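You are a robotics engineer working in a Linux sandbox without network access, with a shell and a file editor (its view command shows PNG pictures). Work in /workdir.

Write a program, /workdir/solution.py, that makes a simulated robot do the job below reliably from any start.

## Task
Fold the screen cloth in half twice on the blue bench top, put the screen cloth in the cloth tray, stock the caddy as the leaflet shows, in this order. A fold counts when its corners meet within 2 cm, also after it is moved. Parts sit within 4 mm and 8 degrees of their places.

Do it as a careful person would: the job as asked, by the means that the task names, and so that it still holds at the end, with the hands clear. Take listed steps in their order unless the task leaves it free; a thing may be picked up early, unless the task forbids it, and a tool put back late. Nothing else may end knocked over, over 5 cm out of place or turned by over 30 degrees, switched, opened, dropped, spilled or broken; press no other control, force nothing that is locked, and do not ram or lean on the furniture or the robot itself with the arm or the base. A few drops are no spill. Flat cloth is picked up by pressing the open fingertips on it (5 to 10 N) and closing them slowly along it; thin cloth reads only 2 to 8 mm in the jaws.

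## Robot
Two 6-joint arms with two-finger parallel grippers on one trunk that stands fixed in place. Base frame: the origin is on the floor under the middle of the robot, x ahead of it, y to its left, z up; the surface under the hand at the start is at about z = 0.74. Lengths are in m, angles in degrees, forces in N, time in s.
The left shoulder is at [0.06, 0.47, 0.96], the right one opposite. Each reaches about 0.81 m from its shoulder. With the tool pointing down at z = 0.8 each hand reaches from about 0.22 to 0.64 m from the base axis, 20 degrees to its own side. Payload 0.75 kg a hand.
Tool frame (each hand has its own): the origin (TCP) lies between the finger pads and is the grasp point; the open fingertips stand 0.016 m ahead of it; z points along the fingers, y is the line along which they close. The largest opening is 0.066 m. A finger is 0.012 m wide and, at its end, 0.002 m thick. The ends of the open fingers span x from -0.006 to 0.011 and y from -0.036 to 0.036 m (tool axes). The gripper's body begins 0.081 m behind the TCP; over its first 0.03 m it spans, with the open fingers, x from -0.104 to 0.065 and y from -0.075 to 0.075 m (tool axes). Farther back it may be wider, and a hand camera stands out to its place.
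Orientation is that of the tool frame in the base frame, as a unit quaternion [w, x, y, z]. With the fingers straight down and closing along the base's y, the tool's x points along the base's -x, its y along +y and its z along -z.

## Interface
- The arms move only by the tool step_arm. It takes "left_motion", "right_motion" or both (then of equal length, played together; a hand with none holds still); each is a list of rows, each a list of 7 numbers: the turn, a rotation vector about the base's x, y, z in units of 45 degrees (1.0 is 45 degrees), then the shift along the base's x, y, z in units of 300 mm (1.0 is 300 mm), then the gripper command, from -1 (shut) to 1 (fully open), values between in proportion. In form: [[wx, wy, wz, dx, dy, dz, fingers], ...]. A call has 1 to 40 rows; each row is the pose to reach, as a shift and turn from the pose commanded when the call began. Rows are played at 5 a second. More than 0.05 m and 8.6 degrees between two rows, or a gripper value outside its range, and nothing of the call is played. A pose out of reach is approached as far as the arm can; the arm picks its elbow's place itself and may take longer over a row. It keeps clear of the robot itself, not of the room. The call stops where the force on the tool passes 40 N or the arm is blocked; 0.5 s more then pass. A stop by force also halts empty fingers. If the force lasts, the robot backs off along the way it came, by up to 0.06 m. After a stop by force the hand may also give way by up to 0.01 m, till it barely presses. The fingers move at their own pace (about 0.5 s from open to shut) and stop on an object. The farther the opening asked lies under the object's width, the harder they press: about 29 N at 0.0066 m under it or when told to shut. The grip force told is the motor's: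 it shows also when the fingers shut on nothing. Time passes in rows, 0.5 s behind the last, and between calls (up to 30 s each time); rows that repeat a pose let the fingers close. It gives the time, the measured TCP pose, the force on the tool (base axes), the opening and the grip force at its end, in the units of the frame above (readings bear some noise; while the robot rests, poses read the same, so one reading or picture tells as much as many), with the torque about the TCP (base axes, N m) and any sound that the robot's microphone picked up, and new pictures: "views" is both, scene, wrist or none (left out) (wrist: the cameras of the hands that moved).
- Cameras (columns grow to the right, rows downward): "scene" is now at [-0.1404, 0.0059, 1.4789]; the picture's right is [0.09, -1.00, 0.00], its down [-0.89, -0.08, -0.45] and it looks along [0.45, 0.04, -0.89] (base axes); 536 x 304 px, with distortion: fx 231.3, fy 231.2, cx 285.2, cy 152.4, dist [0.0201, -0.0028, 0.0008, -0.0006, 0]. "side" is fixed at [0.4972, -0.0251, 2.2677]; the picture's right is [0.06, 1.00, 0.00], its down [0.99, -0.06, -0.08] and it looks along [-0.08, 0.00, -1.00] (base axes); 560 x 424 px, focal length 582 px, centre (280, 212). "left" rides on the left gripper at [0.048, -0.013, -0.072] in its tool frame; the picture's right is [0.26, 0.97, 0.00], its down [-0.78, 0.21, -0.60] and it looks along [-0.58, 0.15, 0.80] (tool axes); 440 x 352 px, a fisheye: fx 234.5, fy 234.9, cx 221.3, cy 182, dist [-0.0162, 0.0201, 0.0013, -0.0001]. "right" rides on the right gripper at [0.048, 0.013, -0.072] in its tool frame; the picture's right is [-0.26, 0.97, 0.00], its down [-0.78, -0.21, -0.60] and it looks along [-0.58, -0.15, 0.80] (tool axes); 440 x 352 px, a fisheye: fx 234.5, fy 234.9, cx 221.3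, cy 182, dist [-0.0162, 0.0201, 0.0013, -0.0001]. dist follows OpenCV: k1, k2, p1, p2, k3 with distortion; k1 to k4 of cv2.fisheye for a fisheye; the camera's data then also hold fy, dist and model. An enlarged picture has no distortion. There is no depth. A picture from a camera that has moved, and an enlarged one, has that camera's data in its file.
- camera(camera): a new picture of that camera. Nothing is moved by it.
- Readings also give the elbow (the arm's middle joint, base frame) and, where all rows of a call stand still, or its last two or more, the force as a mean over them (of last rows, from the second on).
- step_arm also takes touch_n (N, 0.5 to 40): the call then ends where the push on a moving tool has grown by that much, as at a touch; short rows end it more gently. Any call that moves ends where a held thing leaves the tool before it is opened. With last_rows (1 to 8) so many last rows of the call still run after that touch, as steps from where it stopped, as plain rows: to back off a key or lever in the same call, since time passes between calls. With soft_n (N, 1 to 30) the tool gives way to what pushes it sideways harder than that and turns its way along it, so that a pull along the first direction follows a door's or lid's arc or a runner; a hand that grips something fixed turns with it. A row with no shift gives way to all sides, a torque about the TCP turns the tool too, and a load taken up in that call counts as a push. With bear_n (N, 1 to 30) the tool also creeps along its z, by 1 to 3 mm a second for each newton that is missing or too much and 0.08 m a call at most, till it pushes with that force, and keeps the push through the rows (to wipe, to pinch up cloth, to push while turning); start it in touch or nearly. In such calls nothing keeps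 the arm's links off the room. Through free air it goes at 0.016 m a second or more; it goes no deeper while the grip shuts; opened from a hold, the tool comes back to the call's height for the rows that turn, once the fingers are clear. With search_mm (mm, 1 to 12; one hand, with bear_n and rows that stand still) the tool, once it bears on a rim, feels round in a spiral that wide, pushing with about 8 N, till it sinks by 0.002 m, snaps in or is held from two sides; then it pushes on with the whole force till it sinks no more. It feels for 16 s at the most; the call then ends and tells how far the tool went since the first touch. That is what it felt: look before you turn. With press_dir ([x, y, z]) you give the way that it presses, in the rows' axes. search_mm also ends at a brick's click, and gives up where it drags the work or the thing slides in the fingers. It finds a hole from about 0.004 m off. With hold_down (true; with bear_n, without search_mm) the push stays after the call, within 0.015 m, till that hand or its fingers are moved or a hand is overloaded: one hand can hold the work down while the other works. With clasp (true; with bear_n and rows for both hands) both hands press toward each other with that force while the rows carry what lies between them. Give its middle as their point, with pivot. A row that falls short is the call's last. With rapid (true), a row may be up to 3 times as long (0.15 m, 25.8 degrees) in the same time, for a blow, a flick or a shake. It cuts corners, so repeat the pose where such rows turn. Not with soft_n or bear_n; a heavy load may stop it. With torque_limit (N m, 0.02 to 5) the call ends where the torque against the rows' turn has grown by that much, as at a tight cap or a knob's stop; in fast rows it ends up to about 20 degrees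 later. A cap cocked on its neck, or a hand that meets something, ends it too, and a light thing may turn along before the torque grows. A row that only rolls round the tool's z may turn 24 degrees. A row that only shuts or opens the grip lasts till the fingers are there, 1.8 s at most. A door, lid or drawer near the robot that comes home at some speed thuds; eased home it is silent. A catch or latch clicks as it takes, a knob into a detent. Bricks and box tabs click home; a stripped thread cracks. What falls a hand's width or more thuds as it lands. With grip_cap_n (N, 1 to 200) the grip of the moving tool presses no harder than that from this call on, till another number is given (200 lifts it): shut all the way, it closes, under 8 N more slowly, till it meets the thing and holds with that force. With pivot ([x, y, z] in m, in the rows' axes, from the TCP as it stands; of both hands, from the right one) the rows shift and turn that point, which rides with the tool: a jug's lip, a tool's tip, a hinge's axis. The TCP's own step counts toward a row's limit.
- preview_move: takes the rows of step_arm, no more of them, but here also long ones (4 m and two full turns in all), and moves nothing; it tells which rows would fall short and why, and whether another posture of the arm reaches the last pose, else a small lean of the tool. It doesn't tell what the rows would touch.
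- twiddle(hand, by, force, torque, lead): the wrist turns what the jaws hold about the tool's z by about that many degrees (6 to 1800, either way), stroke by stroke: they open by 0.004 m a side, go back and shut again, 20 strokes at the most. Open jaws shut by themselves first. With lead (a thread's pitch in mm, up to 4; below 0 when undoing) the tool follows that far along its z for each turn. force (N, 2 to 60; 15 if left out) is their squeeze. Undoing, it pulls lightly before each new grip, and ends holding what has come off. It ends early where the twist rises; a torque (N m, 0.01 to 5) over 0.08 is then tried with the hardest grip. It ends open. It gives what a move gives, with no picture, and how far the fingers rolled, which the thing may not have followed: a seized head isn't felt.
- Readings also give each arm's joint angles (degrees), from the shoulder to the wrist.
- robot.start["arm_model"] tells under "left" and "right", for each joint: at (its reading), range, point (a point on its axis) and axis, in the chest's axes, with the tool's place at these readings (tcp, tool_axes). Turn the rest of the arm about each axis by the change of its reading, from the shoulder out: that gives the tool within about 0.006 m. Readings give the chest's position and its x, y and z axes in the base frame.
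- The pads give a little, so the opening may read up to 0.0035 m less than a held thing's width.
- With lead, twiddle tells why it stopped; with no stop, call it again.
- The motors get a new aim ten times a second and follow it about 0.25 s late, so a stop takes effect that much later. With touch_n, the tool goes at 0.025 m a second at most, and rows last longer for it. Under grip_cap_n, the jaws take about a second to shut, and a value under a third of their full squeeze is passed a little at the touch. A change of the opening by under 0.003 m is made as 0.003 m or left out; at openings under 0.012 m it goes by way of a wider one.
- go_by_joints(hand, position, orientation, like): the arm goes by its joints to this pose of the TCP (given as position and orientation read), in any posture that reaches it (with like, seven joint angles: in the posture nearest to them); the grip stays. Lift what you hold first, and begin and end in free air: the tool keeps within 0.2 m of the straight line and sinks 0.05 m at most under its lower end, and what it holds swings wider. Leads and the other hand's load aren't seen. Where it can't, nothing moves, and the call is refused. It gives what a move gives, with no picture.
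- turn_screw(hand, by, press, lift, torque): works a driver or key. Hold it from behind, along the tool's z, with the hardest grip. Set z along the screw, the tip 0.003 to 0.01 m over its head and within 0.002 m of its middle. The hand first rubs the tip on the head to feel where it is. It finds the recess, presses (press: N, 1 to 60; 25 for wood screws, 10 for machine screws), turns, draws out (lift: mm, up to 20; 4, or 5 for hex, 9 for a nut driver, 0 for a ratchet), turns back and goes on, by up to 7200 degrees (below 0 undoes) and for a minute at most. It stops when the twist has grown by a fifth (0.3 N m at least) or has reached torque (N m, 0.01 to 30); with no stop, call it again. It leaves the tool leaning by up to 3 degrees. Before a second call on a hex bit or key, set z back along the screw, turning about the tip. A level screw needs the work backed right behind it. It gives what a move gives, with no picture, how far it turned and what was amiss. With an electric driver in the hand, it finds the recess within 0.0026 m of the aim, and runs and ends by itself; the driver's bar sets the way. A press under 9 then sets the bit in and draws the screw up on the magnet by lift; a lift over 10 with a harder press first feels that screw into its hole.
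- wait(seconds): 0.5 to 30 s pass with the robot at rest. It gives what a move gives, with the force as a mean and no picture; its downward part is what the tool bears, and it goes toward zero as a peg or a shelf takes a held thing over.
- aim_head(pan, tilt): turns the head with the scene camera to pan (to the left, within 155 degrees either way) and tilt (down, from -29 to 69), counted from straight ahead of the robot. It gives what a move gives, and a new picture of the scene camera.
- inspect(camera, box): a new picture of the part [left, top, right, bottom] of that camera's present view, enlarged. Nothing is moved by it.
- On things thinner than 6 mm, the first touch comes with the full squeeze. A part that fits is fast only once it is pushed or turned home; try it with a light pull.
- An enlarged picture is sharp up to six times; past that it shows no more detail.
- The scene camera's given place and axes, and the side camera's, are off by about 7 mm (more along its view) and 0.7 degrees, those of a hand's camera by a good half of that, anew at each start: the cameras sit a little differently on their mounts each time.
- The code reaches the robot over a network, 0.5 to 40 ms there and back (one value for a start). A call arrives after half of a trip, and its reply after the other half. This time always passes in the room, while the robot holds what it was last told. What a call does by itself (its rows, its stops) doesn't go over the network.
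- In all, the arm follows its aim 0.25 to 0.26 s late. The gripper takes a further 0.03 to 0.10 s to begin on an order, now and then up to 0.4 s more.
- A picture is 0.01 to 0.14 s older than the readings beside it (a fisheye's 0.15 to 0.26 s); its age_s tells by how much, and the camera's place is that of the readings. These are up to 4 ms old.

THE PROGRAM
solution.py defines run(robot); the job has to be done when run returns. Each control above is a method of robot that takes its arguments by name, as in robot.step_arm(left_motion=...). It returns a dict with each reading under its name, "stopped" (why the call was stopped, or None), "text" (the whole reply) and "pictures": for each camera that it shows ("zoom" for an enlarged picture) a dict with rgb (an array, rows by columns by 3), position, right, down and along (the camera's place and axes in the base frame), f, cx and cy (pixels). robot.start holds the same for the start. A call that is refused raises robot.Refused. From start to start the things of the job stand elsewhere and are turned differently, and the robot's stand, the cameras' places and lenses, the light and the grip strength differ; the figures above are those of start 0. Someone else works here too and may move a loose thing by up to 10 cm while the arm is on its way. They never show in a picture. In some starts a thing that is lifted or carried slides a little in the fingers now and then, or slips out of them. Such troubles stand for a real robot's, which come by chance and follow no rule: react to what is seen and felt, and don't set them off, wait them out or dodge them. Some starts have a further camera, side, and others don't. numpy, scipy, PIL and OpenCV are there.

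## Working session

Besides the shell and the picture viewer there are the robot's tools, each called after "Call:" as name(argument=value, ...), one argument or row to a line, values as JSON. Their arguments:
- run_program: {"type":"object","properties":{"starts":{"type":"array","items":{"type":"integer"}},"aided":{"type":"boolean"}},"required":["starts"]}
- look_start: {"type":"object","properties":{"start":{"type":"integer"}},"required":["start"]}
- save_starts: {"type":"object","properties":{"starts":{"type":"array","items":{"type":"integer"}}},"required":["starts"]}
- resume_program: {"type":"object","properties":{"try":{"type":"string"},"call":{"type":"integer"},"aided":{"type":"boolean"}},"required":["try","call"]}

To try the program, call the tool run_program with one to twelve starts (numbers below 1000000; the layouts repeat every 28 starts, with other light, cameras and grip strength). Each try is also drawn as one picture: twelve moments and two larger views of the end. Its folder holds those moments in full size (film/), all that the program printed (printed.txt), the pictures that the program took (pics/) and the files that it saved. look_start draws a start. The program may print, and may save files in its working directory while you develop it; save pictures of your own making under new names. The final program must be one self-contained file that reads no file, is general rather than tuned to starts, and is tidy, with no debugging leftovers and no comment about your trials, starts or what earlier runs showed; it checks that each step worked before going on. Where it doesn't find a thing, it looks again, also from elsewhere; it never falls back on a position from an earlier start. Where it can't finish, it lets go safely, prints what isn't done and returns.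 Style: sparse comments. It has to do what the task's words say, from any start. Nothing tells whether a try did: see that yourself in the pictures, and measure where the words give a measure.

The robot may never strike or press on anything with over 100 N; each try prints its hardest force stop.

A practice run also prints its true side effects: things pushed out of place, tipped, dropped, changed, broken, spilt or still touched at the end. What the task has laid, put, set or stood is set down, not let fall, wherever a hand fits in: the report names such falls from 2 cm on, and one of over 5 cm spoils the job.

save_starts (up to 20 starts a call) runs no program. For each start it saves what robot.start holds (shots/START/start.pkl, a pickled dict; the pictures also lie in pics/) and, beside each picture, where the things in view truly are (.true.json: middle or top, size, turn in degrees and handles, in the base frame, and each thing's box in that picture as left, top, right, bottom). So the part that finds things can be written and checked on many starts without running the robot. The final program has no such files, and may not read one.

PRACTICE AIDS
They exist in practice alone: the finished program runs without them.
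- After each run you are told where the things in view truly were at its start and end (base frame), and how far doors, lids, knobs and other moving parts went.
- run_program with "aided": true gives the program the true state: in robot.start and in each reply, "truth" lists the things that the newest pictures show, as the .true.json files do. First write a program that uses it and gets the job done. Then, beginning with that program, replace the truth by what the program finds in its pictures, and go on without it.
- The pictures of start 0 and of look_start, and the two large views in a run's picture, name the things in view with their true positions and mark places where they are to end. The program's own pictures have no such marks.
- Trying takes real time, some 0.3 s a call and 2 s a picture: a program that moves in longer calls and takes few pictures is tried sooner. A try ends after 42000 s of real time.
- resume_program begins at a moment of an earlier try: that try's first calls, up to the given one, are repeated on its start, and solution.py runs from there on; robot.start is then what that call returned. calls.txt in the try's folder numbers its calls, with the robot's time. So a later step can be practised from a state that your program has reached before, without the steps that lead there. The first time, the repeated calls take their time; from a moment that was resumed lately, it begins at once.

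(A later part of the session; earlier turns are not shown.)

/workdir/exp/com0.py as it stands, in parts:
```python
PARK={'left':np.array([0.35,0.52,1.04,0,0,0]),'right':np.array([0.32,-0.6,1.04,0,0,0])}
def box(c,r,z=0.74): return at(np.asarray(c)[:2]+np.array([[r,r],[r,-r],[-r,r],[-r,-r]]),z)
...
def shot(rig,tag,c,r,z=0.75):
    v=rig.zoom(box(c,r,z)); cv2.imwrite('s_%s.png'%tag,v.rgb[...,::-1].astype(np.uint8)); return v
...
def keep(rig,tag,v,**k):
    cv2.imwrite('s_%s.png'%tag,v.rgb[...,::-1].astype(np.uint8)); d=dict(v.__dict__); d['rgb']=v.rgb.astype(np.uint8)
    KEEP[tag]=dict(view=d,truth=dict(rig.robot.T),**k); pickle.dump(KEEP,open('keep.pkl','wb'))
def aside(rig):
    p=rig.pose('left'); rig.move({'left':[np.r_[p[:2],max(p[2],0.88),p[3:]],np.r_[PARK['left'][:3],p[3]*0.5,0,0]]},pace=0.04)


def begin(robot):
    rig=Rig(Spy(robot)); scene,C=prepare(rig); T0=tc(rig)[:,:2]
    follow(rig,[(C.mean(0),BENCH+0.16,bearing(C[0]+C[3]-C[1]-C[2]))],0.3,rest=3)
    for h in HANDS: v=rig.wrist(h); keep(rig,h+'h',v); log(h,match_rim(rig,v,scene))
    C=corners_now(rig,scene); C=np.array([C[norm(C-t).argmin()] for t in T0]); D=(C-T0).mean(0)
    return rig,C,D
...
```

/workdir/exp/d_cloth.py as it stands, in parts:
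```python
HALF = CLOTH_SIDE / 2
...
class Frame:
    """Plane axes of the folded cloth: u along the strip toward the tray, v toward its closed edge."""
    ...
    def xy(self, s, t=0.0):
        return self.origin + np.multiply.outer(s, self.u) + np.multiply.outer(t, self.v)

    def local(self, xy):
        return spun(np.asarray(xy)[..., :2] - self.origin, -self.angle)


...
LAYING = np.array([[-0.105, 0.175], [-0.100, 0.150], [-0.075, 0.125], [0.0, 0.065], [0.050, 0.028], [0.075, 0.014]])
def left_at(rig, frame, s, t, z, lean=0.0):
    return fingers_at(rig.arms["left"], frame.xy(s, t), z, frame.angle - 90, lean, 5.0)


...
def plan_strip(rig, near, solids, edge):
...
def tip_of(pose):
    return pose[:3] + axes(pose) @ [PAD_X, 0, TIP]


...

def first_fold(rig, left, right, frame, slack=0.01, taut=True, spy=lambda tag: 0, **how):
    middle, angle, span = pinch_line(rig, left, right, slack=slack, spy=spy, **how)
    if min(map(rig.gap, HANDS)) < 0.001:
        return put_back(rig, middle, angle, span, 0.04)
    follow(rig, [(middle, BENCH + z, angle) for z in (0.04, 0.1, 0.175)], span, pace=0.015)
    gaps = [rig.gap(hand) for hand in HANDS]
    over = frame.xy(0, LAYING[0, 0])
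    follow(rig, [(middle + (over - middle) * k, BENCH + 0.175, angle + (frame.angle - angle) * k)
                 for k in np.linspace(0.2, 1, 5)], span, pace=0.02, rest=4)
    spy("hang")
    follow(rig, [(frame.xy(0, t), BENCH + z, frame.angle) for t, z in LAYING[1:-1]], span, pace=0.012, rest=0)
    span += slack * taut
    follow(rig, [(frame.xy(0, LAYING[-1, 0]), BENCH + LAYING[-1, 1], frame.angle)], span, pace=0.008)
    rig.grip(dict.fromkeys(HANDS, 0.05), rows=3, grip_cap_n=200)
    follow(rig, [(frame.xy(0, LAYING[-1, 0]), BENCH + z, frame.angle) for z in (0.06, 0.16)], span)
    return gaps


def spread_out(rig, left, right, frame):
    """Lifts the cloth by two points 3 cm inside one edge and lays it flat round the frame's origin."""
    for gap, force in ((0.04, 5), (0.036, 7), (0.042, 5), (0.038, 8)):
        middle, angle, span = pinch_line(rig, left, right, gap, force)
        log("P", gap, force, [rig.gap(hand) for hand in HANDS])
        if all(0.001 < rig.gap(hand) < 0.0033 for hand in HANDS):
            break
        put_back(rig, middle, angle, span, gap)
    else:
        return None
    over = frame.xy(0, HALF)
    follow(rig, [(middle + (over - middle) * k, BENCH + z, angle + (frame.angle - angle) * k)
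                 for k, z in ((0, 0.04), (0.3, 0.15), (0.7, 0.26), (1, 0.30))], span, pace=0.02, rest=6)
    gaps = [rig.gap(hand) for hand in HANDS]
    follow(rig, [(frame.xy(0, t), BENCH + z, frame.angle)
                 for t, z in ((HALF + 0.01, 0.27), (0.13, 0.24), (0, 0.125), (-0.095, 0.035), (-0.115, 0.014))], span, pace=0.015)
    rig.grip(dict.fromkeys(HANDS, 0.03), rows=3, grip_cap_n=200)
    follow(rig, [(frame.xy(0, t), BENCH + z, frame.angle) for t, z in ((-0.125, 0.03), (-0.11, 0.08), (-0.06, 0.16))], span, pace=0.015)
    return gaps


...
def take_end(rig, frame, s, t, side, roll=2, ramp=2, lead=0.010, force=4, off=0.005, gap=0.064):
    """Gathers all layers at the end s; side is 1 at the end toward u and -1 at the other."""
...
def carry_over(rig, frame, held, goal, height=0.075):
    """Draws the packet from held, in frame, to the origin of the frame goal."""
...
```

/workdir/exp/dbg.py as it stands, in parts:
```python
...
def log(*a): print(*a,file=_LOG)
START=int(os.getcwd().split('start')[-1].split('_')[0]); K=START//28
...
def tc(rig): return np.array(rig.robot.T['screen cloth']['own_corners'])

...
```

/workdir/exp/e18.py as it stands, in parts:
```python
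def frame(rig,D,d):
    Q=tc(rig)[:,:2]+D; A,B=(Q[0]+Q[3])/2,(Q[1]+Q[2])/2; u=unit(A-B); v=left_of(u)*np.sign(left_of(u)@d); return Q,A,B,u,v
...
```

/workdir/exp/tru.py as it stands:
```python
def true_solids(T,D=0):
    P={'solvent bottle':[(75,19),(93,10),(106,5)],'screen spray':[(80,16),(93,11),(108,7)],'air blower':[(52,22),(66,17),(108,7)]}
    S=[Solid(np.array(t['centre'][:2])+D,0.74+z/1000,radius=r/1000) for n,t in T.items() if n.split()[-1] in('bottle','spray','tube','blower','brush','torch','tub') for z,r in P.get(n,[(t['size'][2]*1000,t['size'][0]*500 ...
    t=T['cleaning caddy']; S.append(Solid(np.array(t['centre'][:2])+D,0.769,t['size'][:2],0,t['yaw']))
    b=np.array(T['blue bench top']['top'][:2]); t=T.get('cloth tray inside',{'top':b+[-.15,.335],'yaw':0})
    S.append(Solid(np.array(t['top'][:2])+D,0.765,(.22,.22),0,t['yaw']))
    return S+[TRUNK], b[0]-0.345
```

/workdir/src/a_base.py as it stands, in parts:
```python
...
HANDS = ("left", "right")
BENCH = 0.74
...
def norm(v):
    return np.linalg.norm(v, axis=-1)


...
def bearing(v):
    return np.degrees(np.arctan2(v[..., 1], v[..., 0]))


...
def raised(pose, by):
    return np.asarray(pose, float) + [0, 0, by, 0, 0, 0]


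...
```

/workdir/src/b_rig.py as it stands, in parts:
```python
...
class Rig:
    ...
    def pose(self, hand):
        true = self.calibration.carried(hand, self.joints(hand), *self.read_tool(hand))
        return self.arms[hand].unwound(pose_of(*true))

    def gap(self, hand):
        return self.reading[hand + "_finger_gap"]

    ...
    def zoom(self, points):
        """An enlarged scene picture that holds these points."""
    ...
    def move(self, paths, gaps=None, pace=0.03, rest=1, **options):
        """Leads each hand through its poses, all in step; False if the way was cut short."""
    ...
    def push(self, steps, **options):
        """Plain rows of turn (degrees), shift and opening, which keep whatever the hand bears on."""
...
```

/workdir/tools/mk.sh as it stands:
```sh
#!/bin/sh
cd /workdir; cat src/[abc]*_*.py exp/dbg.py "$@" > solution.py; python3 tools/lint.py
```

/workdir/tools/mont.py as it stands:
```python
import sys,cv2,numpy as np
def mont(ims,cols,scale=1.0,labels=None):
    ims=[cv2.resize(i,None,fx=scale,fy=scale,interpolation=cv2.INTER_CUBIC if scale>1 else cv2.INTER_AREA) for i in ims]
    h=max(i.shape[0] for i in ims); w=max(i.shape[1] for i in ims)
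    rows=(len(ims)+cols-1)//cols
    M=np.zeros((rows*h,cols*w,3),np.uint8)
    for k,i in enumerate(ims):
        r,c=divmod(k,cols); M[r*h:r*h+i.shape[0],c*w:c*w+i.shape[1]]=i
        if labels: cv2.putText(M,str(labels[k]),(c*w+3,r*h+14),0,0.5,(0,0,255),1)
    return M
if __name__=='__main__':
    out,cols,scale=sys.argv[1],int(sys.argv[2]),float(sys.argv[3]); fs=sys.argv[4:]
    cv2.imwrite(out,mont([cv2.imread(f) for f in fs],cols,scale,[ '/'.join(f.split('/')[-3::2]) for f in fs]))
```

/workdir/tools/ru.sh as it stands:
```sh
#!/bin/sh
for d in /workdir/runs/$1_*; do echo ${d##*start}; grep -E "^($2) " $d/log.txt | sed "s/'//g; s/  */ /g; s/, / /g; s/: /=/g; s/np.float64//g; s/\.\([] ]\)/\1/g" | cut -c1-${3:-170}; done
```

View /tmp/m.png

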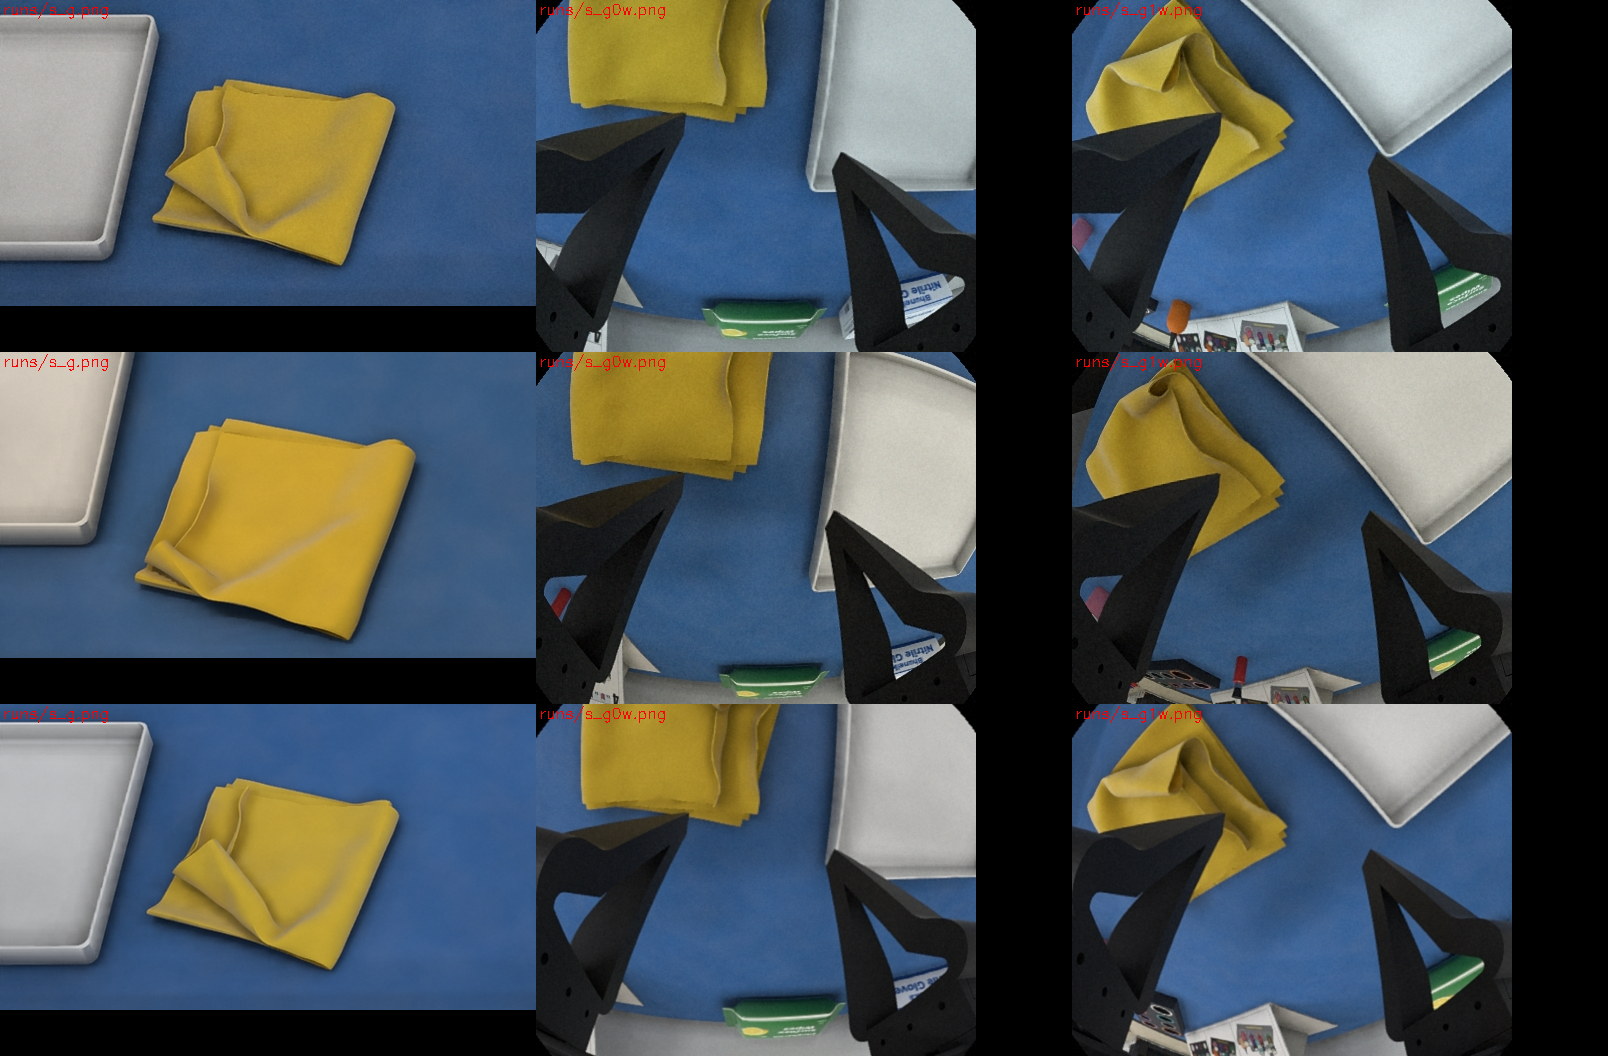

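```bash
cd /workdir; python3 - <<'E'
s=open('exp/d_cloth.py').read()
s=s.replace("def first_fold(rig, left, right, frame, slack=0.01, taut=True,","def first_fold(rig, left, right, frame, way=1, slack=0.01, taut=True,")
a=s.index('def first_fold'); b=s.index('def spread_out')
t=s[a:b].replace('LAYING','laying').replace('    middle, angle, span = pinch_line','    laying = LAYING * [way, 1]\n    middle, angle, span = pinch_line')
open('exp/d_cloth.py','w').write(s[:a]+t+s[b:])
E
cat > exp/e24.py <<'E'
def run(robot):
    way,inset={29:(1,.075),37:(-1,.075),47:(1,.09),54:(-1,.09),38:(-1,.06),43:(-1,.075)}[START]
    rig,C,D=begin(robot); S,edge=true_solids(rig.robot.T,D); F=Frame(C.mean(0),bearing(C[0]+C[3]-C[1]-C[2]))
    f,m=plan_strip(rig,C.mean(0),S,edge)
    if way<0: f=Frame(f.origin+[0.015,0],f.angle)
    g=first_fold(rig,(C[0]+C[3])/2-F.v*0.003,(C[1]+C[2])/2-F.v*0.003,f,way,gap=0.04,force=8)
    rig.move({h:[rig.pose(h)+[0,0.1*s,0.05,0,0,0],PARK[h]] for h,s in zip(HANDS,(1,-1))},pace=0.04)
    I=[0,1,2,3] if way>0 else [3,2,1,0]
    def look(tag,r=0.17,s=0):
        shot(rig,tag,f.xy(s),r); Q=tc(rig)[I]; L=np.c_[f.local(Q[:,:2]+D),Q[:,2]-0.741]; R=(L-L[0]*[1,1,0])*[1000,1000*way,1000]
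        return L,' '.join('(%.0f %.0f %.0f)'%tuple(r) for r in R[[3,2,1]])
    L,txt=look('c'); log('T f1',way,inset,txt)
    end=min(L[1,0],L[2,0]); t0=L[[1,2],1].mean(); held=take_end(rig,f,end,t0+way*inset,-1); log('T gap',rig.gap('left')); into=held[0]-end; dt=held[1]-t0
    V={'cur':([(.01,.035,0),(.045,.075,.2),(.12,.105,.5),(.19,.075,.8),(.225,.035,1)],25,.015),
       'low':([(.02,.035,0),(.06,.06,.2),(.12,.065,.5),(.19,.055,.8),(.225,.035,1)],25,.015),
       'vlow':([(.03,.03,.2),(.06,.04,.5),(.12,.04,.8),(.19,.04,1),(.225,.03,1)],25,.015),
       'arc':([(.005,.04,0),(.035,.09,.2),(.12,.13,.5),(.205,.095,.8),(.235,.045,1)],25,.015),
       'high':([(.005,.04,0),(.035,.1,.2),(.10,.17,.5),(.17,.15,.7),(.225,.09,.9),(.24,.045,1)],25,.015),
       'fast':([(.005,.04,0),(.035,.09,.2),(.12,.13,.5),(.205,.095,.8),(.235,.045,1)],25,.048),
       'lean0':([(.01,.035,0),(.045,.075,.2),(.12,.105,.5),(.19,.075,.8),(.225,.035,1)],0,.015),
       'lowlean0':([(.02,.035,0),(.06,.06,.2),(.12,.065,.5),(.19,.055,.8),(.225,.035,1)],0,.015),
       'back':([(.01,.035,0),(.045,.075,.2),(.12,.105,.5),(.19,.075,.8),(.225,.035,1)],-25,.015),
       'early':([(.02,.03,.6),(.05,.06,1),(.12,.085,1),(.19,.065,1),(.225,.035,1)],40,.015)}
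    names=list(V); names=names[START%10:]+names[:START%10]
    for name in names:
        path,lean,pace=V[name]; tgt=(L[0]+L[3])/2; s1=tgt[0]-into+0.01; s0=s1-0.245; t1=tgt[1]+dt
        rig.move({'left':[left_at(rig,f,s0+s,t1,BENCH+z,lean*k) for s,z,k in path+[(.245,.022,1)]]},pace=pace,rest=3)
        L,txt=look(name,0.1,s1-0.04); log('T',name,rig.gap('left'),txt)
        if rig.gap('left')<0.0026: break
        s0=(L[0,0]+L[3,0])/2-0.297+into
        rig.move({'left':[left_at(rig,f,s0+s,t1,BENCH+z,lean*k) for s,z,k in((.21,.09,.7),(.12,.13,.3),(.03,.09,0),(0,.04,0),(-.004,.014,0))]},pace=0.02,rest=2)
        L,txt=look(name+'_b'); log('B',txt)
E
tools/mk.sh exp/d_cloth.py exp/tru.py exp/com0.py exp/e24.py
```

```text
(no output)
```

Call:
run_program(
  starts=[29,37,47,54,38,43],
  aided=true,
)

```text
start 29: the program ran to its end; ended at 102 s after 49 calls; force stops 0; side effects: cs cloth is still touched; picture: runs/031_start29/film.png
truly, at the start (base frame, m): screen cloth middle [0.454, 0.068, 0.741], its own corners [[0.282, 0.191, 0.741], [0.33, -0.103, 0.741], [0.624, -0.05, 0.742], [0.576, 0.234, 0.741]], 100% lying open; blue bench top top [0.585, 0.025, 0.74], turned -90.0 degrees; cloth tray inside top [0.435, 0.36, 0.744], turned -90.0 degrees; cleaning caddy middle [0.59, -0.249, 0.754], turned -90.0 degrees; solvent bottle middle [0.393, -0.485, 0.793], turned -72.0 degrees; screen spray middle [0.276, -0.143, 0.794], turned -8.0 degrees; finger cot tube middle [0.443, -0.179, 0.775], turned 6.0 degrees; air blower middle [0.414, -0.249, 0.794], turned -133.0 degrees; swab tube middle [0.472, -0.348, 0.783], turned 159.0 degrees; lens brush middle [0.32, -0.318, 0.78], turned 58.0 degrees; inspection torch middle [0.305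, -0.407, 0.782], turned 4.0 degrees; sticker tub middle [0.323, -0.252, 0.769], turned -159.0 degrees; cloth tray middle [0.435, 0.36, 0.752], turned -90.0 degrees; leaflet middle [0.777, -0.223, 0.873], turned -90.0 degrees
truly, at the end (base frame, m): screen cloth middle [0.396, 0.11, 0.752], its own corners [[0.293, 0.205, 0.741], [0.289, 0.182, 0.79], [0.392, -0.035, 0.749], [0.564, 0.151, 0.741]], 50% lying open; blue bench top top [0.585, 0.025, 0.74], turned -90.0 degrees; cloth tray inside top [0.435, 0.36, 0.744], turned -90.0 degrees; cleaning caddy middle [0.59, -0.249, 0.754], turned -90.0 degrees; solvent bottle middle [0.393, -0.485, 0.793], turned -72.0 degrees; screen spray middle [0.276, -0.143, 0.794], turned -8.0 degrees; finger cot tube middle [0.443, -0.179, 0.775], turned 6.0 degrees; air blower middle [0.414, -0.249, 0.794], turned -133.0 degrees; swab tube middle [0.472, -0.348, 0.783], turned 159.0 degrees; lens brush middle [0.32, -0.318, 0.78], turned 58.0 degrees; inspection torch middle [0.305, -0.407, 0.782], turned 4.0 degrees; sticker tub middle [0.323, -0.252, 0.769], turned -159.0 degrees; cloth tray middle [0.435, 0.36, 0.752], turned -90.0 degrees

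start 37: the program ran to its end; ended at 219 s after 91 calls; force stops 0; side effects: cs brush on the floor; cs cloth is still touched; picture: runs/031_start37/film.png
truly, at the start (base frame, m): screen cloth middle [0.484, 0.059, 0.741], its own corners [[0.342, 0.216, 0.741], [0.327, -0.082, 0.741], [0.625, -0.092, 0.742], [0.638, 0.196, 0.741]], 100% lying open; blue bench top top [0.585, 0.025, 0.74], turned -90.0 degrees; cloth tray inside top [0.435, 0.36, 0.744], turned -90.0 degrees; cleaning caddy middle [0.507, -0.409, 0.754], turned -89.0 degrees; solvent bottle middle [0.352, -0.357, 0.793], turned -1.0 degrees; screen spray middle [0.339, -0.222, 0.794], turned 50.0 degrees; finger cot tube middle [0.291, -0.343, 0.775], turned -10.0 degrees; air blower middle [0.602, -0.226, 0.794], turned 103.0 degrees; swab tube middle [0.274, -0.485, 0.783], turned -42.0 degrees; lens brush middle [0.284, -0.113, 0.78], turned 97.0 degrees; inspection torch middle [0.351, -0.512, 0.782], turned 6.0 degrees; sticker tub middle [0.36, -0.142, 0.769], turned -89.0 degrees; leaflet middle [0.771, -0.227, 0.873], turned -97.0 degrees
truly, at the end (base frame, m): screen cloth middle [0.416, -0.056, 0.748], its own corners [[0.378, 0.086, 0.743], [0.343, -0.116, 0.746], [0.347, -0.133, 0.744], [0.386, 0.089, 0.742]], 39% lying open; blue bench top top [0.585, 0.025, 0.74], turned -90.0 degrees; cloth tray inside top [0.435, 0.36, 0.744], turned -90.0 degrees; cleaning caddy middle [0.507, -0.409, 0.754], turned -89.0 degrees; solvent bottle middle [0.352, -0.357, 0.793], turned -1.0 degrees; screen spray middle [0.339, -0.222, 0.794], turned 50.0 degrees; finger cot tube middle [0.291, -0.343, 0.775], turned -10.0 degrees; air blower middle [0.602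, -0.226, 0.794], turned 103.0 degrees; swab tube middle [0.274, -0.485, 0.783], turned -42.0 degrees; lens brush middle [0.147, -0.117, 0.037], turned -92.0 degrees; inspection torch middle [0.351, -0.512, 0.782], turned 6.0 degrees; sticker tub middle [0.325, -0.173, 0.758], turned -48.0 degrees; leaflet middle [0.771, -0.227, 0.873], turned -97.0 degrees

start 47: the program ran to its end; ended at 203 s after 90 calls; force stops 0; side effects: cs cloth is still touched; picture: runs/031_start47/film.png
truly, at the start (base frame, m): screen cloth middle [0.407, 0.12, 0.741], its own corners [[0.243, 0.253, 0.741], [0.273, -0.043, 0.741], [0.57, -0.008, 0.742], [0.539, 0.279, 0.741]], 100% lying open; blue bench top top [0.585, 0.075, 0.74], turned -90.0 degrees; cloth tray inside top [0.435, 0.41, 0.744], turned -90.0 degrees; cleaning caddy middle [0.554, -0.308, 0.754], turned -65.0 degrees; solvent bottle middle [0.398, -0.307, 0.793], turned 50.0 degrees; screen spray middle [0.264, -0.337, 0.794], turned -171.0 degrees; finger cot tube middle [0.329, -0.388, 0.775], turned 166.0 degrees; air blower middle [0.293, -0.264, 0.794], turned 148.0 degrees; swab tube middle [0.291, -0.1, 0.783], turned -156.0 degrees; lens brush middle [0.447, -0.135, 0.78], turned -152.0 degrees; inspection torch middle [0.368, -0.442, 0.782], turned 43.0 degrees; sticker tub middle [0.385, -0.114, 0.769], turned -142.0 degrees; cloth tray middle [0.435, 0.41, 0.752], turned -90.0 degrees
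truly, at the end (base frame, m): screen cloth middle [0.311, -0.013, 0.747], its own corners [[0.426, 0.104, 0.741], [0.282, -0.104, 0.741], [0.261, -0.116, 0.748], [0.425, 0.089, 0.742]], 43% lying open; blue bench top top [0.585, 0.075, 0.74], turned -90.0 degrees; cloth tray inside top [0.435, 0.41, 0.744], turned -90.0 degrees; cleaning caddy middle [0.554, -0.308, 0.754], turned -65.0 degrees; solvent bottle middle [0.398, -0.307, 0.793], turned 50.0 degrees; screen spray middle [0.264, -0.337, 0.794], turned -171.0 degrees; finger cot tube middle [0.329, -0.388, 0.775], turned 166.0 degrees; air blower middle [0.293, -0.264, 0.794], turned 148.0 degrees; swab tube middle [0.26, -0.161, 0.753], turned 144.0 degrees; lens brush middle [0.447, -0.135, 0.78], turned -152.0 degrees; inspection torch middle [0.368, -0.442, 0.782], turned 43.0 degrees; sticker tub middle [0.385, -0.114, 0.769], turned -142.0 degrees; red lead middle [0.392, -0.865, 0.742]; red power plug middle [0.54, -0.83, 0.745], turned -90.0 degrees

start 54: the program ran to its end; ended at 211 s after 97 calls; force stops 0; side effects: cs cloth is still touched; picture: runs/031_start54/film.png
truly, at the start (base frame, m): screen cloth middle [0.482, 0.06, 0.741], its own corners [[0.323, 0.198, 0.741], [0.343, -0.098, 0.741], [0.64, -0.073, 0.742], [0.619, 0.214, 0.741]], 100% lying open; blue bench top top [0.635, 0.025, 0.74], turned -90.0 degrees; cloth tray inside top [0.485, 0.36, 0.744], turned -90.0 degrees; cleaning caddy middle [0.604, -0.38, 0.754], turned 75.0 degrees; solvent bottle middle [0.412, -0.305, 0.793], turned 83.0 degrees; screen spray middle [0.472, -0.381, 0.794], turned 127.0 degrees; finger cot tube middle [0.458, -0.194, 0.775], turned 31.0 degrees;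 air blower middle [0.422, -0.475, 0.794], turned -167.0 degrees; swab tube middle [0.301, -0.421, 0.783], turned -62.0 degrees; lens brush middle [0.645, -0.109, 0.78], turned 153.0 degrees; inspection torch middle [0.476, -0.254, 0.782], turned -149.0 degrees; sticker tub middle [0.372, -0.154, 0.769], turned 71.0 degrees; cloth tray middle [0.485, 0.36, 0.752], turned -90.0 degrees
truly, at the end (base frame, m): screen cloth middle [0.419, -0.036, 0.745], its own corners [[0.39, 0.116, 0.743], [0.358, -0.077, 0.742], [0.388, -0.123, 0.741], [0.391, 0.114, 0.741]], 40% lying open; blue bench top top [0.635, 0.025, 0.74], turned -90.0 degrees; cloth tray inside top [0.485, 0.36, 0.744], turned -90.0 degrees; cleaning caddy middle [0.604, -0.38, 0.754], turned 75.0 degrees; solvent bottle middle [0.412, -0.305, 0.793], turned 83.0 degrees; screen spray middle [0.472, -0.381, 0.794], turned 127.0 degrees; finger cot tube middle [0.458, -0.194, 0.775], turned 31.0 degrees; air blower middle [0.422, -0.475, 0.794], turned -167.0 degrees; swab tube middle [0.301, -0.421, 0.783], turned -62.0 degrees; lens brush middle [0.645, -0.109, 0.78], turned 153.0 degrees; inspection torch middle [0.476, -0.254, 0.782], turned -149.0 degrees; sticker tub middle [0.372, -0.154, 0.769], turned 69.0 degrees

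start 38: the program ran to its end; ended at 224 s after 92 calls; force stops 0; side effects: cs cloth is still touched; picture: runs/031_start38/film.png
truly, at the start (base frame, m): screen cloth middle [0.427, 0.119, 0.741], its own corners [[0.254, 0.241, 0.741], [0.304, -0.053, 0.741], [0.598, 0.002, 0.742], [0.547, 0.286, 0.741]], 100% lying open; blue bench top top [0.585, 0.075, 0.74], turned -90.0 degrees; cloth tray inside top [0.435, 0.41, 0.744], turned -90.0 degrees; cleaning caddy middle [0.546, -0.3, 0.754], turned 111.0 degrees; solvent bottle middle [0.306, -0.212, 0.793], turned 126.0 degrees; screen spray middle [0.442, -0.128, 0.794], turned 157.0 degrees; finger cot tube middle [0.386, -0.201, 0.775], turned 99.0 degrees; air blower middle [0.305, -0.397, 0.794], turned 1.0 degrees; swab tube middle [0.361, -0.3, 0.783], turned -80.0 degrees; lens brush middle [0.324, -0.114, 0.78], turned -101.0 degrees; inspection torch middle [0.319, -0.469, 0.782], turned -78.0 degrees; sticker tub middle [0.269, -0.044, 0.769], turned -130.0 degrees
truly, at the end (base frame, m): screen cloth middle [0.375, -0.065, 0.748], its own corners [[0.355, 0.088, 0.743], [0.285, -0.152, 0.751], [0.294, -0.156, 0.758], [0.365, 0.092, 0.742]], 42% lying open; blue bench top top [0.585, 0.075, 0.74], turned -90.0 degrees; cloth tray inside top [0.435, 0.41, 0.744], turned -90.0 degrees; cleaning caddy middle [0.546, -0.3, 0.754], turned 111.0 degrees; solvent bottle middle [0.306, -0.212, 0.793], turned 127.0 degrees; screen spray middle [0.442, -0.128, 0.794], turned 157.0 degrees; finger cot tube middle [0.386, -0.201, 0.775], turned 99.0 degrees; air blower middle [0.305, -0.397, 0.794], turned 1.0 degrees; swab tube middle [0.361, -0.3, 0.783], turned -80.0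 degrees; lens brush middle [0.286, -0.186, 0.751], turned 147.0 degrees; inspection torch middle [0.319, -0.469, 0.782], turned -78.0 degrees; sticker tub middle [0.269, -0.044, 0.769], turned -130.0 degrees; red lead middle [0.392, -0.865, 0.742]; leaflet middle [0.79, -0.144, 0.873], turned -86.0 degrees

start 43: the program ran to its end; ended at 111 s after 51 calls; force stops 0; side effects: cs cloth is still touched; picture: runs/031_start43/film.png
truly, at the start (base frame, m): screen cloth middle [0.467, 0.057, 0.741], its own corners [[0.309, 0.198, 0.741], [0.325, -0.099, 0.741], [0.623, -0.078, 0.742], [0.606, 0.21, 0.741]], 100% lying open; blue bench top top [0.585, 0.025, 0.74], turned -90.0 degrees; cloth tray inside top [0.435, 0.36, 0.744], turned -90.0 degrees; cleaning caddy middle [0.585, -0.282, 0.754], turned -89.0 degrees; solvent bottle middle [0.546, -0.467, 0.793], turned 120.0 degrees; screen spray middle [0.347, -0.14, 0.794], turned -118.0 degrees; finger cot tube middle [0.433, -0.196, 0.775], turned -109.0 degrees; air blower middle [0.339, -0.456, 0.794], turned -77.0 degrees; swab tube middle [0.383, -0.323, 0.783], turned 75.0 degrees; lens brush middle [0.282, -0.281, 0.78], turned -89.0 degrees; inspection torch middle [0.331, -0.317, 0.782], turned 164.0 degrees; sticker tub middle [0.282, -0.205, 0.769], turned 43.0 degrees
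truly, at the end (base frame, m): screen cloth middle [0.407, 0.102, 0.748], its own corners [[0.372, 0.199, 0.741], [0.398, 0.165, 0.815], [0.27, 0.055, 0.741], [0.397, 0.211, 0.742]], 34% lying open; blue bench top top [0.585, 0.025, 0.74], turned -90.0 degrees; cloth tray inside top [0.435, 0.36, 0.744], turned -90.0 degrees; cleaning caddy middle [0.585, -0.282, 0.754], turned -89.0 degrees; solvent bottle middle [0.546, -0.467, 0.793], turned 120.0 degrees; screen spray middle [0.442, -0.147, 0.756], turned 127.0 degrees; finger cot tube middle [0.433, -0.196, 0.775], turned -109.0 degrees; air blower middle [0.339, -0.456, 0.794], turned -77.0 degrees; swab tube middle [0.383, -0.323, 0.783], turned 75.0 degrees; lens brush middle [0.282, -0.281, 0.78], turned -89.0 degrees; inspection torch middle [0.331, -0.317, 0.782], turned 164.0 degrees; sticker tub middle [0.282, -0.205, 0.769], turned 43.0 degrees; cloth tray middle [0.435, 0.36, 0.752], turned -90.0 degrees; pack of surface wipes middle [0.855, 0.225, 0.766], turned -93.0 degrees
```

```bash
cd /workdir; tools/ru.sh 031 'T|STOP|SHORT' 130
```

```text
29
T f1 1 0.075 (118 -234 0) (-137 -381 1) (-267 -128 0)
T gap 0.0023
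T early 0.0023 (25 -275 0) (-202 -163 8) (-23 -3 49)
37
T f1 -1 0.075 (3 -8 1) (-296 -10 2) (-298 -2 0)
T gap 0.0037
T lowlean0 0.0036 (-3 -8 2) (-77 22 52) (-69 16 27)
T back 0.0036 (-4 -8 2) (-75 21 26) (-58 18 5)
T early 0.0033 (-5 -8 2) (-11 10 22) (-33 -6 22)
T cur 0.0033 (-5 -8 2) (-30 11 9) (-47 -8 23)
T low 0.0033 (-5 -8 2) (-47 5 13) (-64 -11 25)
T vlow 0.0032 (-6 -7 2) (-40 13 14) (-55 -4 26)
T arc 0.0034 (-4 -8 2) (-30 17 12) (-73 -11 29)
SHORT call 78 reach approached as far as the arm can=row 22 (row 22=joint 2 at its end (1 is at the shoulder); short by 0.007 m an
T high 0.0032 (-6 -7 2) (11 27 13) (-24 1 27)
T fast 0.0032 (-5 -7 2) (-33 12 17) (-76 4 17)
T lean0 0.0032 (-5 -7 2) (-41 13 22) (-69 5 11)
38
T f1 -1 0.06 (5 -5 2) (-294 -3 2) (-298 2 0)
T gap 0.0067
T back 0.0031 (-3 -5 2) (-65 17 23) (-52 14 18)
T early 0.0031 (-4 -5 2) (-47 5 53) (-53 4 36)
T cur 0.0031 (-6 -9 2) (-58 7 47) (-55 4 34)
T low 0.0031 (-7 -8 2) (-60 7 44) (-59 7 35)
T vlow 0.0031 (-7 -8 2) (-72 1 39) (-70 2 31)
T arc 0.0031 (-8 -10 1) (-27 -7 43) (-31 -6 28)
T high 0.0031 (-10 -11 2) (-19 -15 37) (-24 -10 34)
SHORT call 81 f reach approached as far as the arm can=row 1 (row 1=joint 2 at its end (1 is at the shoulder); short by 0.01 m and
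T fast 0.0031 (-10 -11 1) (-256 -15 4) (-251 -2 15)
SHORT call 83 reach approached as far as the arm can=row 30 (row 30=joint 2 at its end (1 is at the shoulder); short by 0.013 m an
T lean0 0.0031 (-8 -9 1) (-91 8 30) (-71 -3 28)
T lowlean0 0.0031 (-7 -9 2) (-92 8 31) (-72 -2 30)
43
T f1 -1 0.075 (4 -6 2) (-294 -4 2) (-298 5 0)
T gap 0.002
T arc 0.002 (-20 -20 0) (-43 16 74) (-190 -67 0)
47
T f1 1 0.09 (-4 -2 1) (-301 -7 2) (-298 -4 0)
T gap 0.0032
T lowlean0 0.0032 (-10 -3 1) (-87 23 24) (-83 19 20)
T back 0.0032 (-10 -3 1) (-80 18 6) (-75 15 6)
T early 0.003 (-16 -4 0) (-16 0 32) (-78 28 26)
T cur 0.003 (-17 -4 1) (-69 7 28) (-81 28 4)
T low 0.003 (-17 -4 1) (-100 85 15) (-92 86 5)
T vlow 0.003 (-16 -4 1) (-97 86 7) (-93 87 4)
SHORT call 75 out of reach approached as far as the arm can=row 3 (row 3=the arm would meet the robots body; short by 0.005 m and 
T arc 0.003 (-16 -4 1) (-261 69 0) (-242 72 0)
SHORT call 77 ut of reach approached as far as the arm can=row 30 (row 30=the arm would meet the robots body; short by 0.004 m and
SHORT call 79 out of reach approached as far as the arm can=row 1 (row 1=the arm would meet the robots body; short by 0.016 m and 
T high 0.003 (-16 -4 1) (-257 82 9) (-245 70 0)
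SHORT call 81 ut of reach approached as far as the arm can=row 29 (row 29=the arm would meet the robots body; short by 0.015 m and
SHORT call 83 out of reach approached as far as the arm can=row 1 (row 1=the arm would meet the robots body; short by 0.014 m and 
T fast 0.003 (-16 -4 1) (-256 92 6) (-235 79 0)
SHORT call 85 ut of reach approached as far as the arm can=row 29 (row 29=the arm would meet the robots body; short by 0.012 m and
SHORT call 87 out of reach approached as far as the arm can=row 2 (row 2=the arm would meet the robots body; short by 0.011 m and 
T lean0 0.003 (-15 -3 1) (-257 84 10) (-236 73 0)
SHORT call 89 ut of reach approached as far as the arm can=row 27 (row 27=the arm would meet the robots body; short by 0.005 m and
54
STOP call 33 stopped in row 5 (right hand)=the held thing left the tool; the commanded pose is now the measured one
T f1 -1 0.09 (5 -5 1) (-294 -3 0) (-298 5 0)
T gap 0.0033
T high 0.003 (-4 -5 1) (-45 20 30) (-45 24 7)
T fast 0.003 (-4 -4 3) (-59 18 39) (-78 42 19)
SHORT call 66 f reach approached as far as the arm can=row 1 (row 1=joint 2 at its end (1 is at the shoulder); short by 0.003 m an
T lean0 0.003 (-4 -4 2) (-256 -1 2) (-263 59 0)
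SHORT call 70 f reach approached as far as the arm can=row 1 (row 1=joint 2 at its end (1 is at the shoulder); short by 0.007 m an
T lowlean0 0.003 (-4 -4 2) (-263 4 17) (-258 56 0)
SHORT call 74 f reach approached as far as the arm can=row 1 (row 1=joint 2 at its end (1 is at the shoulder); short by 0.012 m an
T back 0.003 (0 -2 1) (-260 7 11) (-258 56 0)
T early 0.0033 (0 -2 1) (3 6 18) (-23 -10 30)
SHORT call 80 reach approached as far as the arm can=row 23 (row 23=joint 2 at its end (1 is at the shoulder); short by 0.007 m an
T cur 0.0033 (0 -2 1) (-18 44 6) (-55 -2 29)
T low 0.0033 (1 -2 1) (-31 15 27) (-84 8 25)
T vlow 0.0033 (1 -1 1) (-51 27 13) (-93 19 29)
T arc 0.0033 (2 -1 2) (-35 18 24) (-98 38 27)
```

```bash
cd /workdir; python3 tools/mont.py /tmp/m.png 4 0.8 runs/031_start37/s_{c,lowlean0,lowlean0_b,early,cur,arc,high,fast}.png runs/031_start54/s_{high,early}.png runs/031_start29/s_c.png runs/031_start29/film/0[5]*; ls runs/031_start29/film; tail -22 runs/031_start29/calls.txt | cut -c1-150 | head -14; grep -v '^[TB]' runs/031_start29/log.txt | head -16
```

```text
00_0s.png
01_11s.png
02_17s.png
03_29s.png
04_35s.png
05_45s.png
06_55s.png
07_71s.png
08_77s.png
09_87s.png
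10_94s.png
11_102s.png
28 57.7 s step_arm
29 58.4 s step_arm
30 59.1 s step_arm
31 59.9 s step_arm
32 63.4 s step_arm
33 71.0 s step_arm
34 72.1 s step_arm
35 73.2 s step_arm
36 75.4 s step_arm
37 76.5 s step_arm
38 81.7 s step_arm
39 81.7 s inspect
40 86.9 s step_arm
41 87.8 s step_arm
right [True, True, True, True]
left [True, True, True, True]
corner err [2.7529 4.2595 2.3087 3.8778 1.6919 3.0545 1.6303 3.1643]
left True
right True
  miss [-0.6074 -0.0663 -8.9021] [-0.9231  0.9028 -8.5737]
  step left -11.9 got 16.7 roll 0.0 [-7.1, 5.7, 6.0]
  step right -11.6 got 17.9 roll -0.3 [-3.3, -2.4, 4.1]
  step left -3.0 got 16.5 roll 0.2 [-10.4, 7.8, 11.4]
  step right -3.3 got 17.5 roll -0.5 [-18.2, -17.0, 9.0]
  step left -1.0 got 16.7 roll 0.3 [-12.4, 9.9, 12.1]
  step right -2.7 got 17.4 roll -0.2 [-20.3, -19.6, 9.6]
  step right -2.2 got 17.5 roll -0.2 [-19.9, -17.7, 12.3]
  miss [-1.378  -2.0234 -8.9378]
  step left -11.9 got 20.1 roll 1.9 [-11.0, 23.8, 6.7]
  step left -1.8 got 20.2 roll 1.9 [-11.4, 22.8, 7.8]
```

View /tmp/m.png

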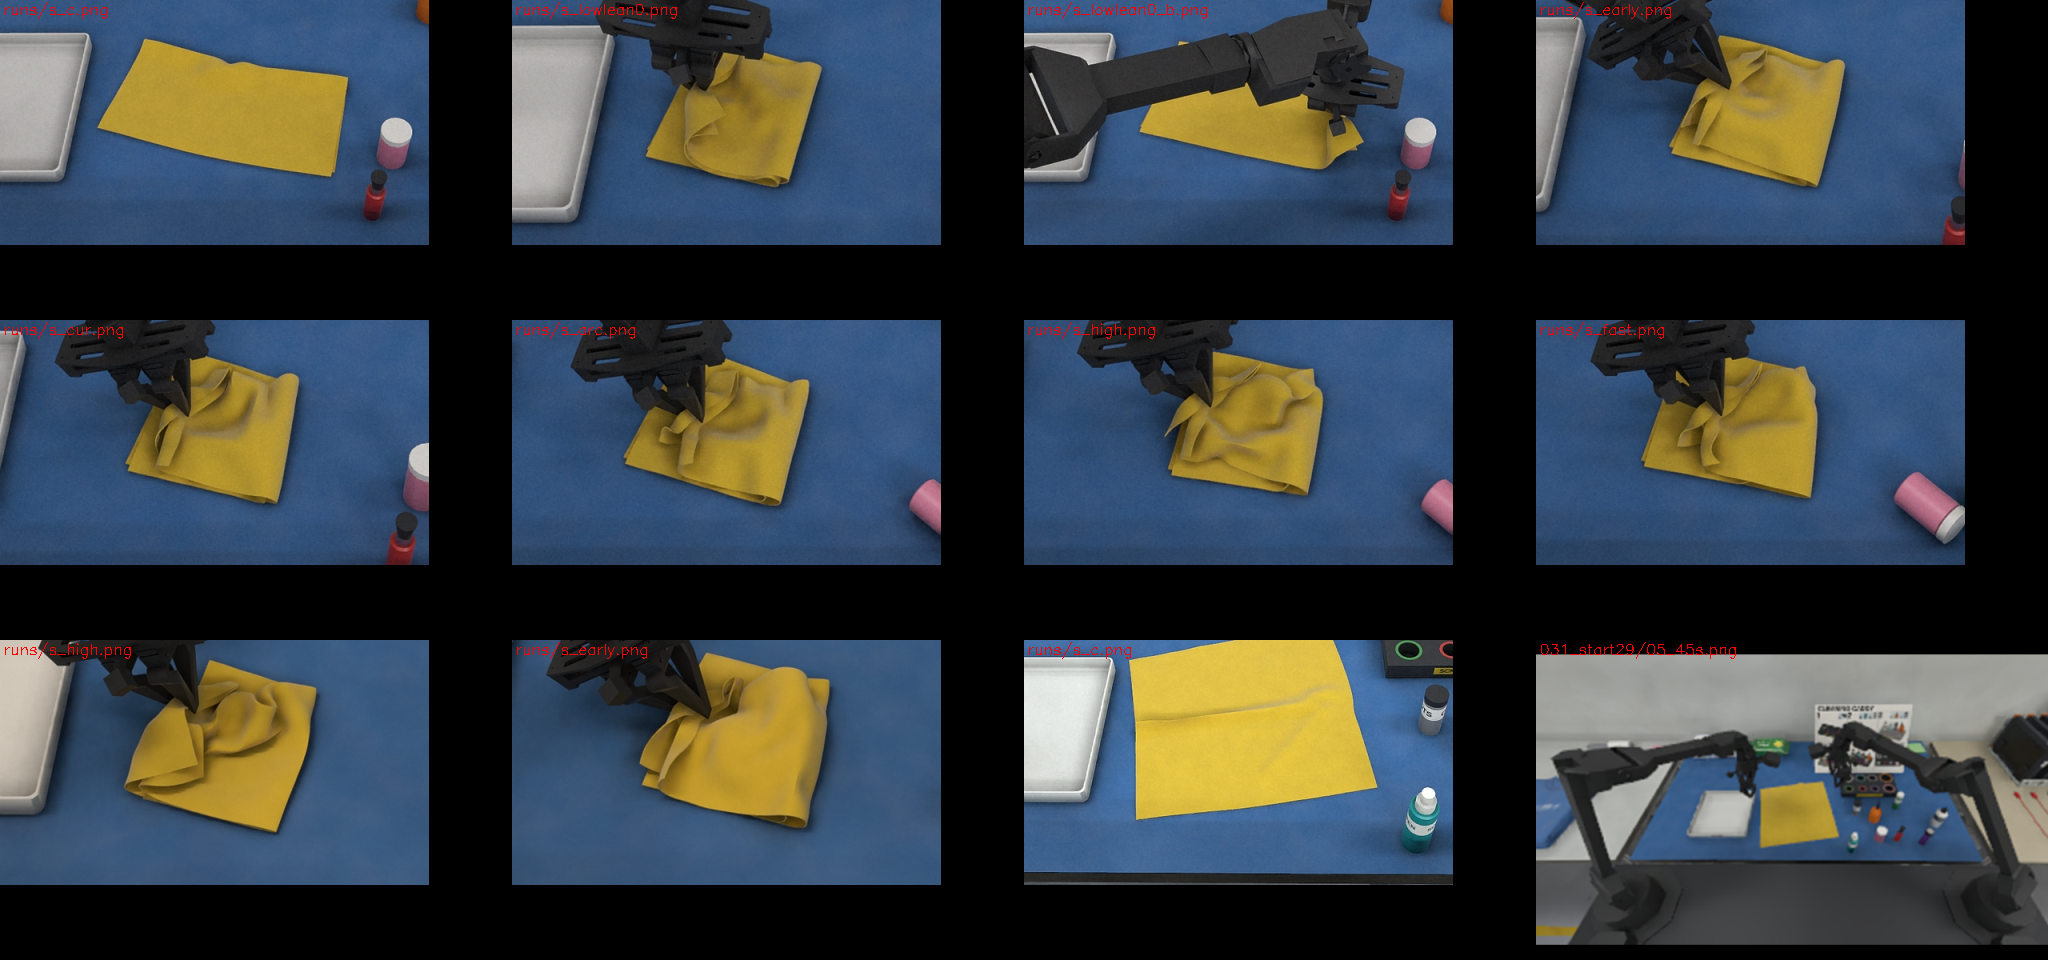

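```bash
cd /workdir
cat >> exp/d_cloth.py <<'E'


def lay_half(rig, frame, held, goal, length, over=0.025):
    """Lifts the strip by the held end and lays its free half from the origin of goal on, against u."""
    start = frame.xy(*held)
    stops = [(start - frame.u * 0.005, 0.05, 0), (start + (goal.xy(0.015) - start) * 0.6, 0.17, 0.5), (goal.xy(0.015), length + 0.025, 1)]
    rig.move({"left": [left_at(rig, Frame(xy, frame.angle + (goal.angle - frame.angle) * k), 0, 0, BENCH + z)
                       for xy, z, k in stops]}, pace=0.015, rest=6)
    hang = tc(rig) if shot(rig, "hang", goal.xy(-0.05), 0.13, 0.85) else 0
    log("T hang", rig.gap("left"), np.c_[1000 * goal.local(hang), 1000 * (hang[:, 2] - BENCH)].round().ravel())
    laid = HALF + over
    rig.move({"left": [left_at(rig, goal, s, 0, BENCH + z) for s, z in (
        (0, length + 0.002), (-0.04, length - 0.02), (-laid - 0.02, length - laid + 0.02))]}, pace=0.012, rest=2)


def lay_back(rig, frame, s, t, low=0.012, opening=0.064):
    """Brings the held end back to s over the lower half and lets the gathered end unroll."""
    here = frame.local(tip_of(rig.pose("left")))
    rig.move({"left": [left_at(rig, frame, s + ds, t + (here[1] - t) * k, BENCH + z) for ds, z, k in (
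        (-0.07, 0.07, 0.5), (-0.025, 0.045, 0), (-0.005, low + 0.012, 0), (0, low, 0))]}, pace=0.012, rest=2)
    shot(rig, "held", frame.xy(s - 0.02, t), 0.11)
    unroll(rig, frame.u, opening)


def unroll(rig, way, opening):
    rig.push({"left": [[0, 0, 0, *way * opening / 2 * k, 0, opening * k] for k in np.r_[np.arange(1, 9) / 8, 1, 1]]}, grip_cap_n=200)
    rig.move({"left": raised(rig.pose("left"), 0.08)}, pace=0.015)
E
cat > exp/e25.py <<'E'
def run(robot):
    rng=np.random.default_rng(START+25); ch=lambda *a:a[rng.integers(len(a))]
    rig,C,D=begin(robot); S,edge=true_solids(rig.robot.T,D); F=Frame(C.mean(0),bearing(C[0]+C[3]-C[1]-C[2]))
    f,m=plan_strip(rig,C.mean(0),S,edge); g=first_fold(rig,(C[0]+C[3])/2-F.v*0.003,(C[1]+C[2])/2-F.v*0.003,f,gap=0.04,force=8)
    rig.move({h:[rig.pose(h)+[0,0.1*s,0.05,0,0,0],PARK[h]] for h,s in zip(HANDS,(1,-1))},pace=0.04)
    def look(tag,r=0.17,s=0,I=[0,1,2,3]):
        keep(rig,tag,rig.zoom(box(f.xy(s),r)),D=D,f=(f.origin,f.angle),I=I); t=rig.robot.T['screen cloth']; Q=tc(rig)[I]; L=np.c_[f.local(Q[:,:2]+D),Q[:,2]-0.741]; R=(L-L[0]*[1,1,0])*1000
        return L,' '.join('(%.0f %.0f %.0f)'%tuple(r) for r in R[1:])+' max %.0f top %.0f len %.0f'%(1000*norm(Q[:,None]-Q).max(),t['top_z']*1000-740,1000*(L[:,0].mean()-f.local(t['centre'][:2]+D)[0]))
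    L,_=look('c'); o=lambda L:'%s %s'%(((L[3]-L[0])[:2]*1000).round(),((L[2]-L[1])[:2]*1000).round()); log('T f1',o(L))
    if not g or np.abs(np.r_[L[3]-L[0],L[2]-L[1]]).max()>0.02: return
    for n in range(3):
        roll,force=ch(2,3.5),ch(4,8); end=L[[0,3],0].max(); t0=L[[0,3],1].mean(); held=take_end(rig,f,end,t0+0.072,1,roll=roll,force=force); log('T take',roll,force,rig.gap('left'),(1000*(held-[end,t0])).round())
        if 0.0027<rig.gap('left')<0.0072: break
        rig.push({'left':[0,0,0,0,0,-0.008,0]}); unroll(rig,f.u,0.064); aside(rig); L,_=look('c'); log('T again',o(L))
    tray=S[-2]; goal=Frame([f.origin[0]+0.01,tray.centre[1]-0.19],90); lay_half(rig,f,held,goal,0.241); f=goal; I=[2,1,0,3]
    L,txt=look('half',0.13,-0.07,I); log('T half',(L[:2]*1000).round().ravel())
    low,op=ch(0.010,0.02),ch(0.035,0.064); lay_back(rig,f,L[:2,0].mean()-0.055,L[:2,1].mean()+0.072,low,op); aside(rig)
    L,txt=look('g',0.11,-0.075,I); log('T f2',low,op,txt)
    if np.ptp(L[:,:2],axis=0).max()>0.04: return
    held=take_end(rig,f,L[:,0].max(),L[:,1].mean()+0.072,1,roll=5,ramp=4,lead=0.006,force=6,off=0.005); g0=rig.gap('left')
    goal=Frame(tray.centre+[0,0.08-(L[:,0].max()-held[0])],90); g=carry_over(rig,f,held,goal); f=Frame(tray.centre,90)
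    rig.move({'left':PARK['left']+[0,0.15,0,0,0,0]}); L,txt=look('j',0.13,0,I); log('T tray',g0,g,txt)
E
tools/mk.sh exp/d_cloth.py exp/tru.py exp/com0.py exp/e25.py
```

```text
(no output)
```

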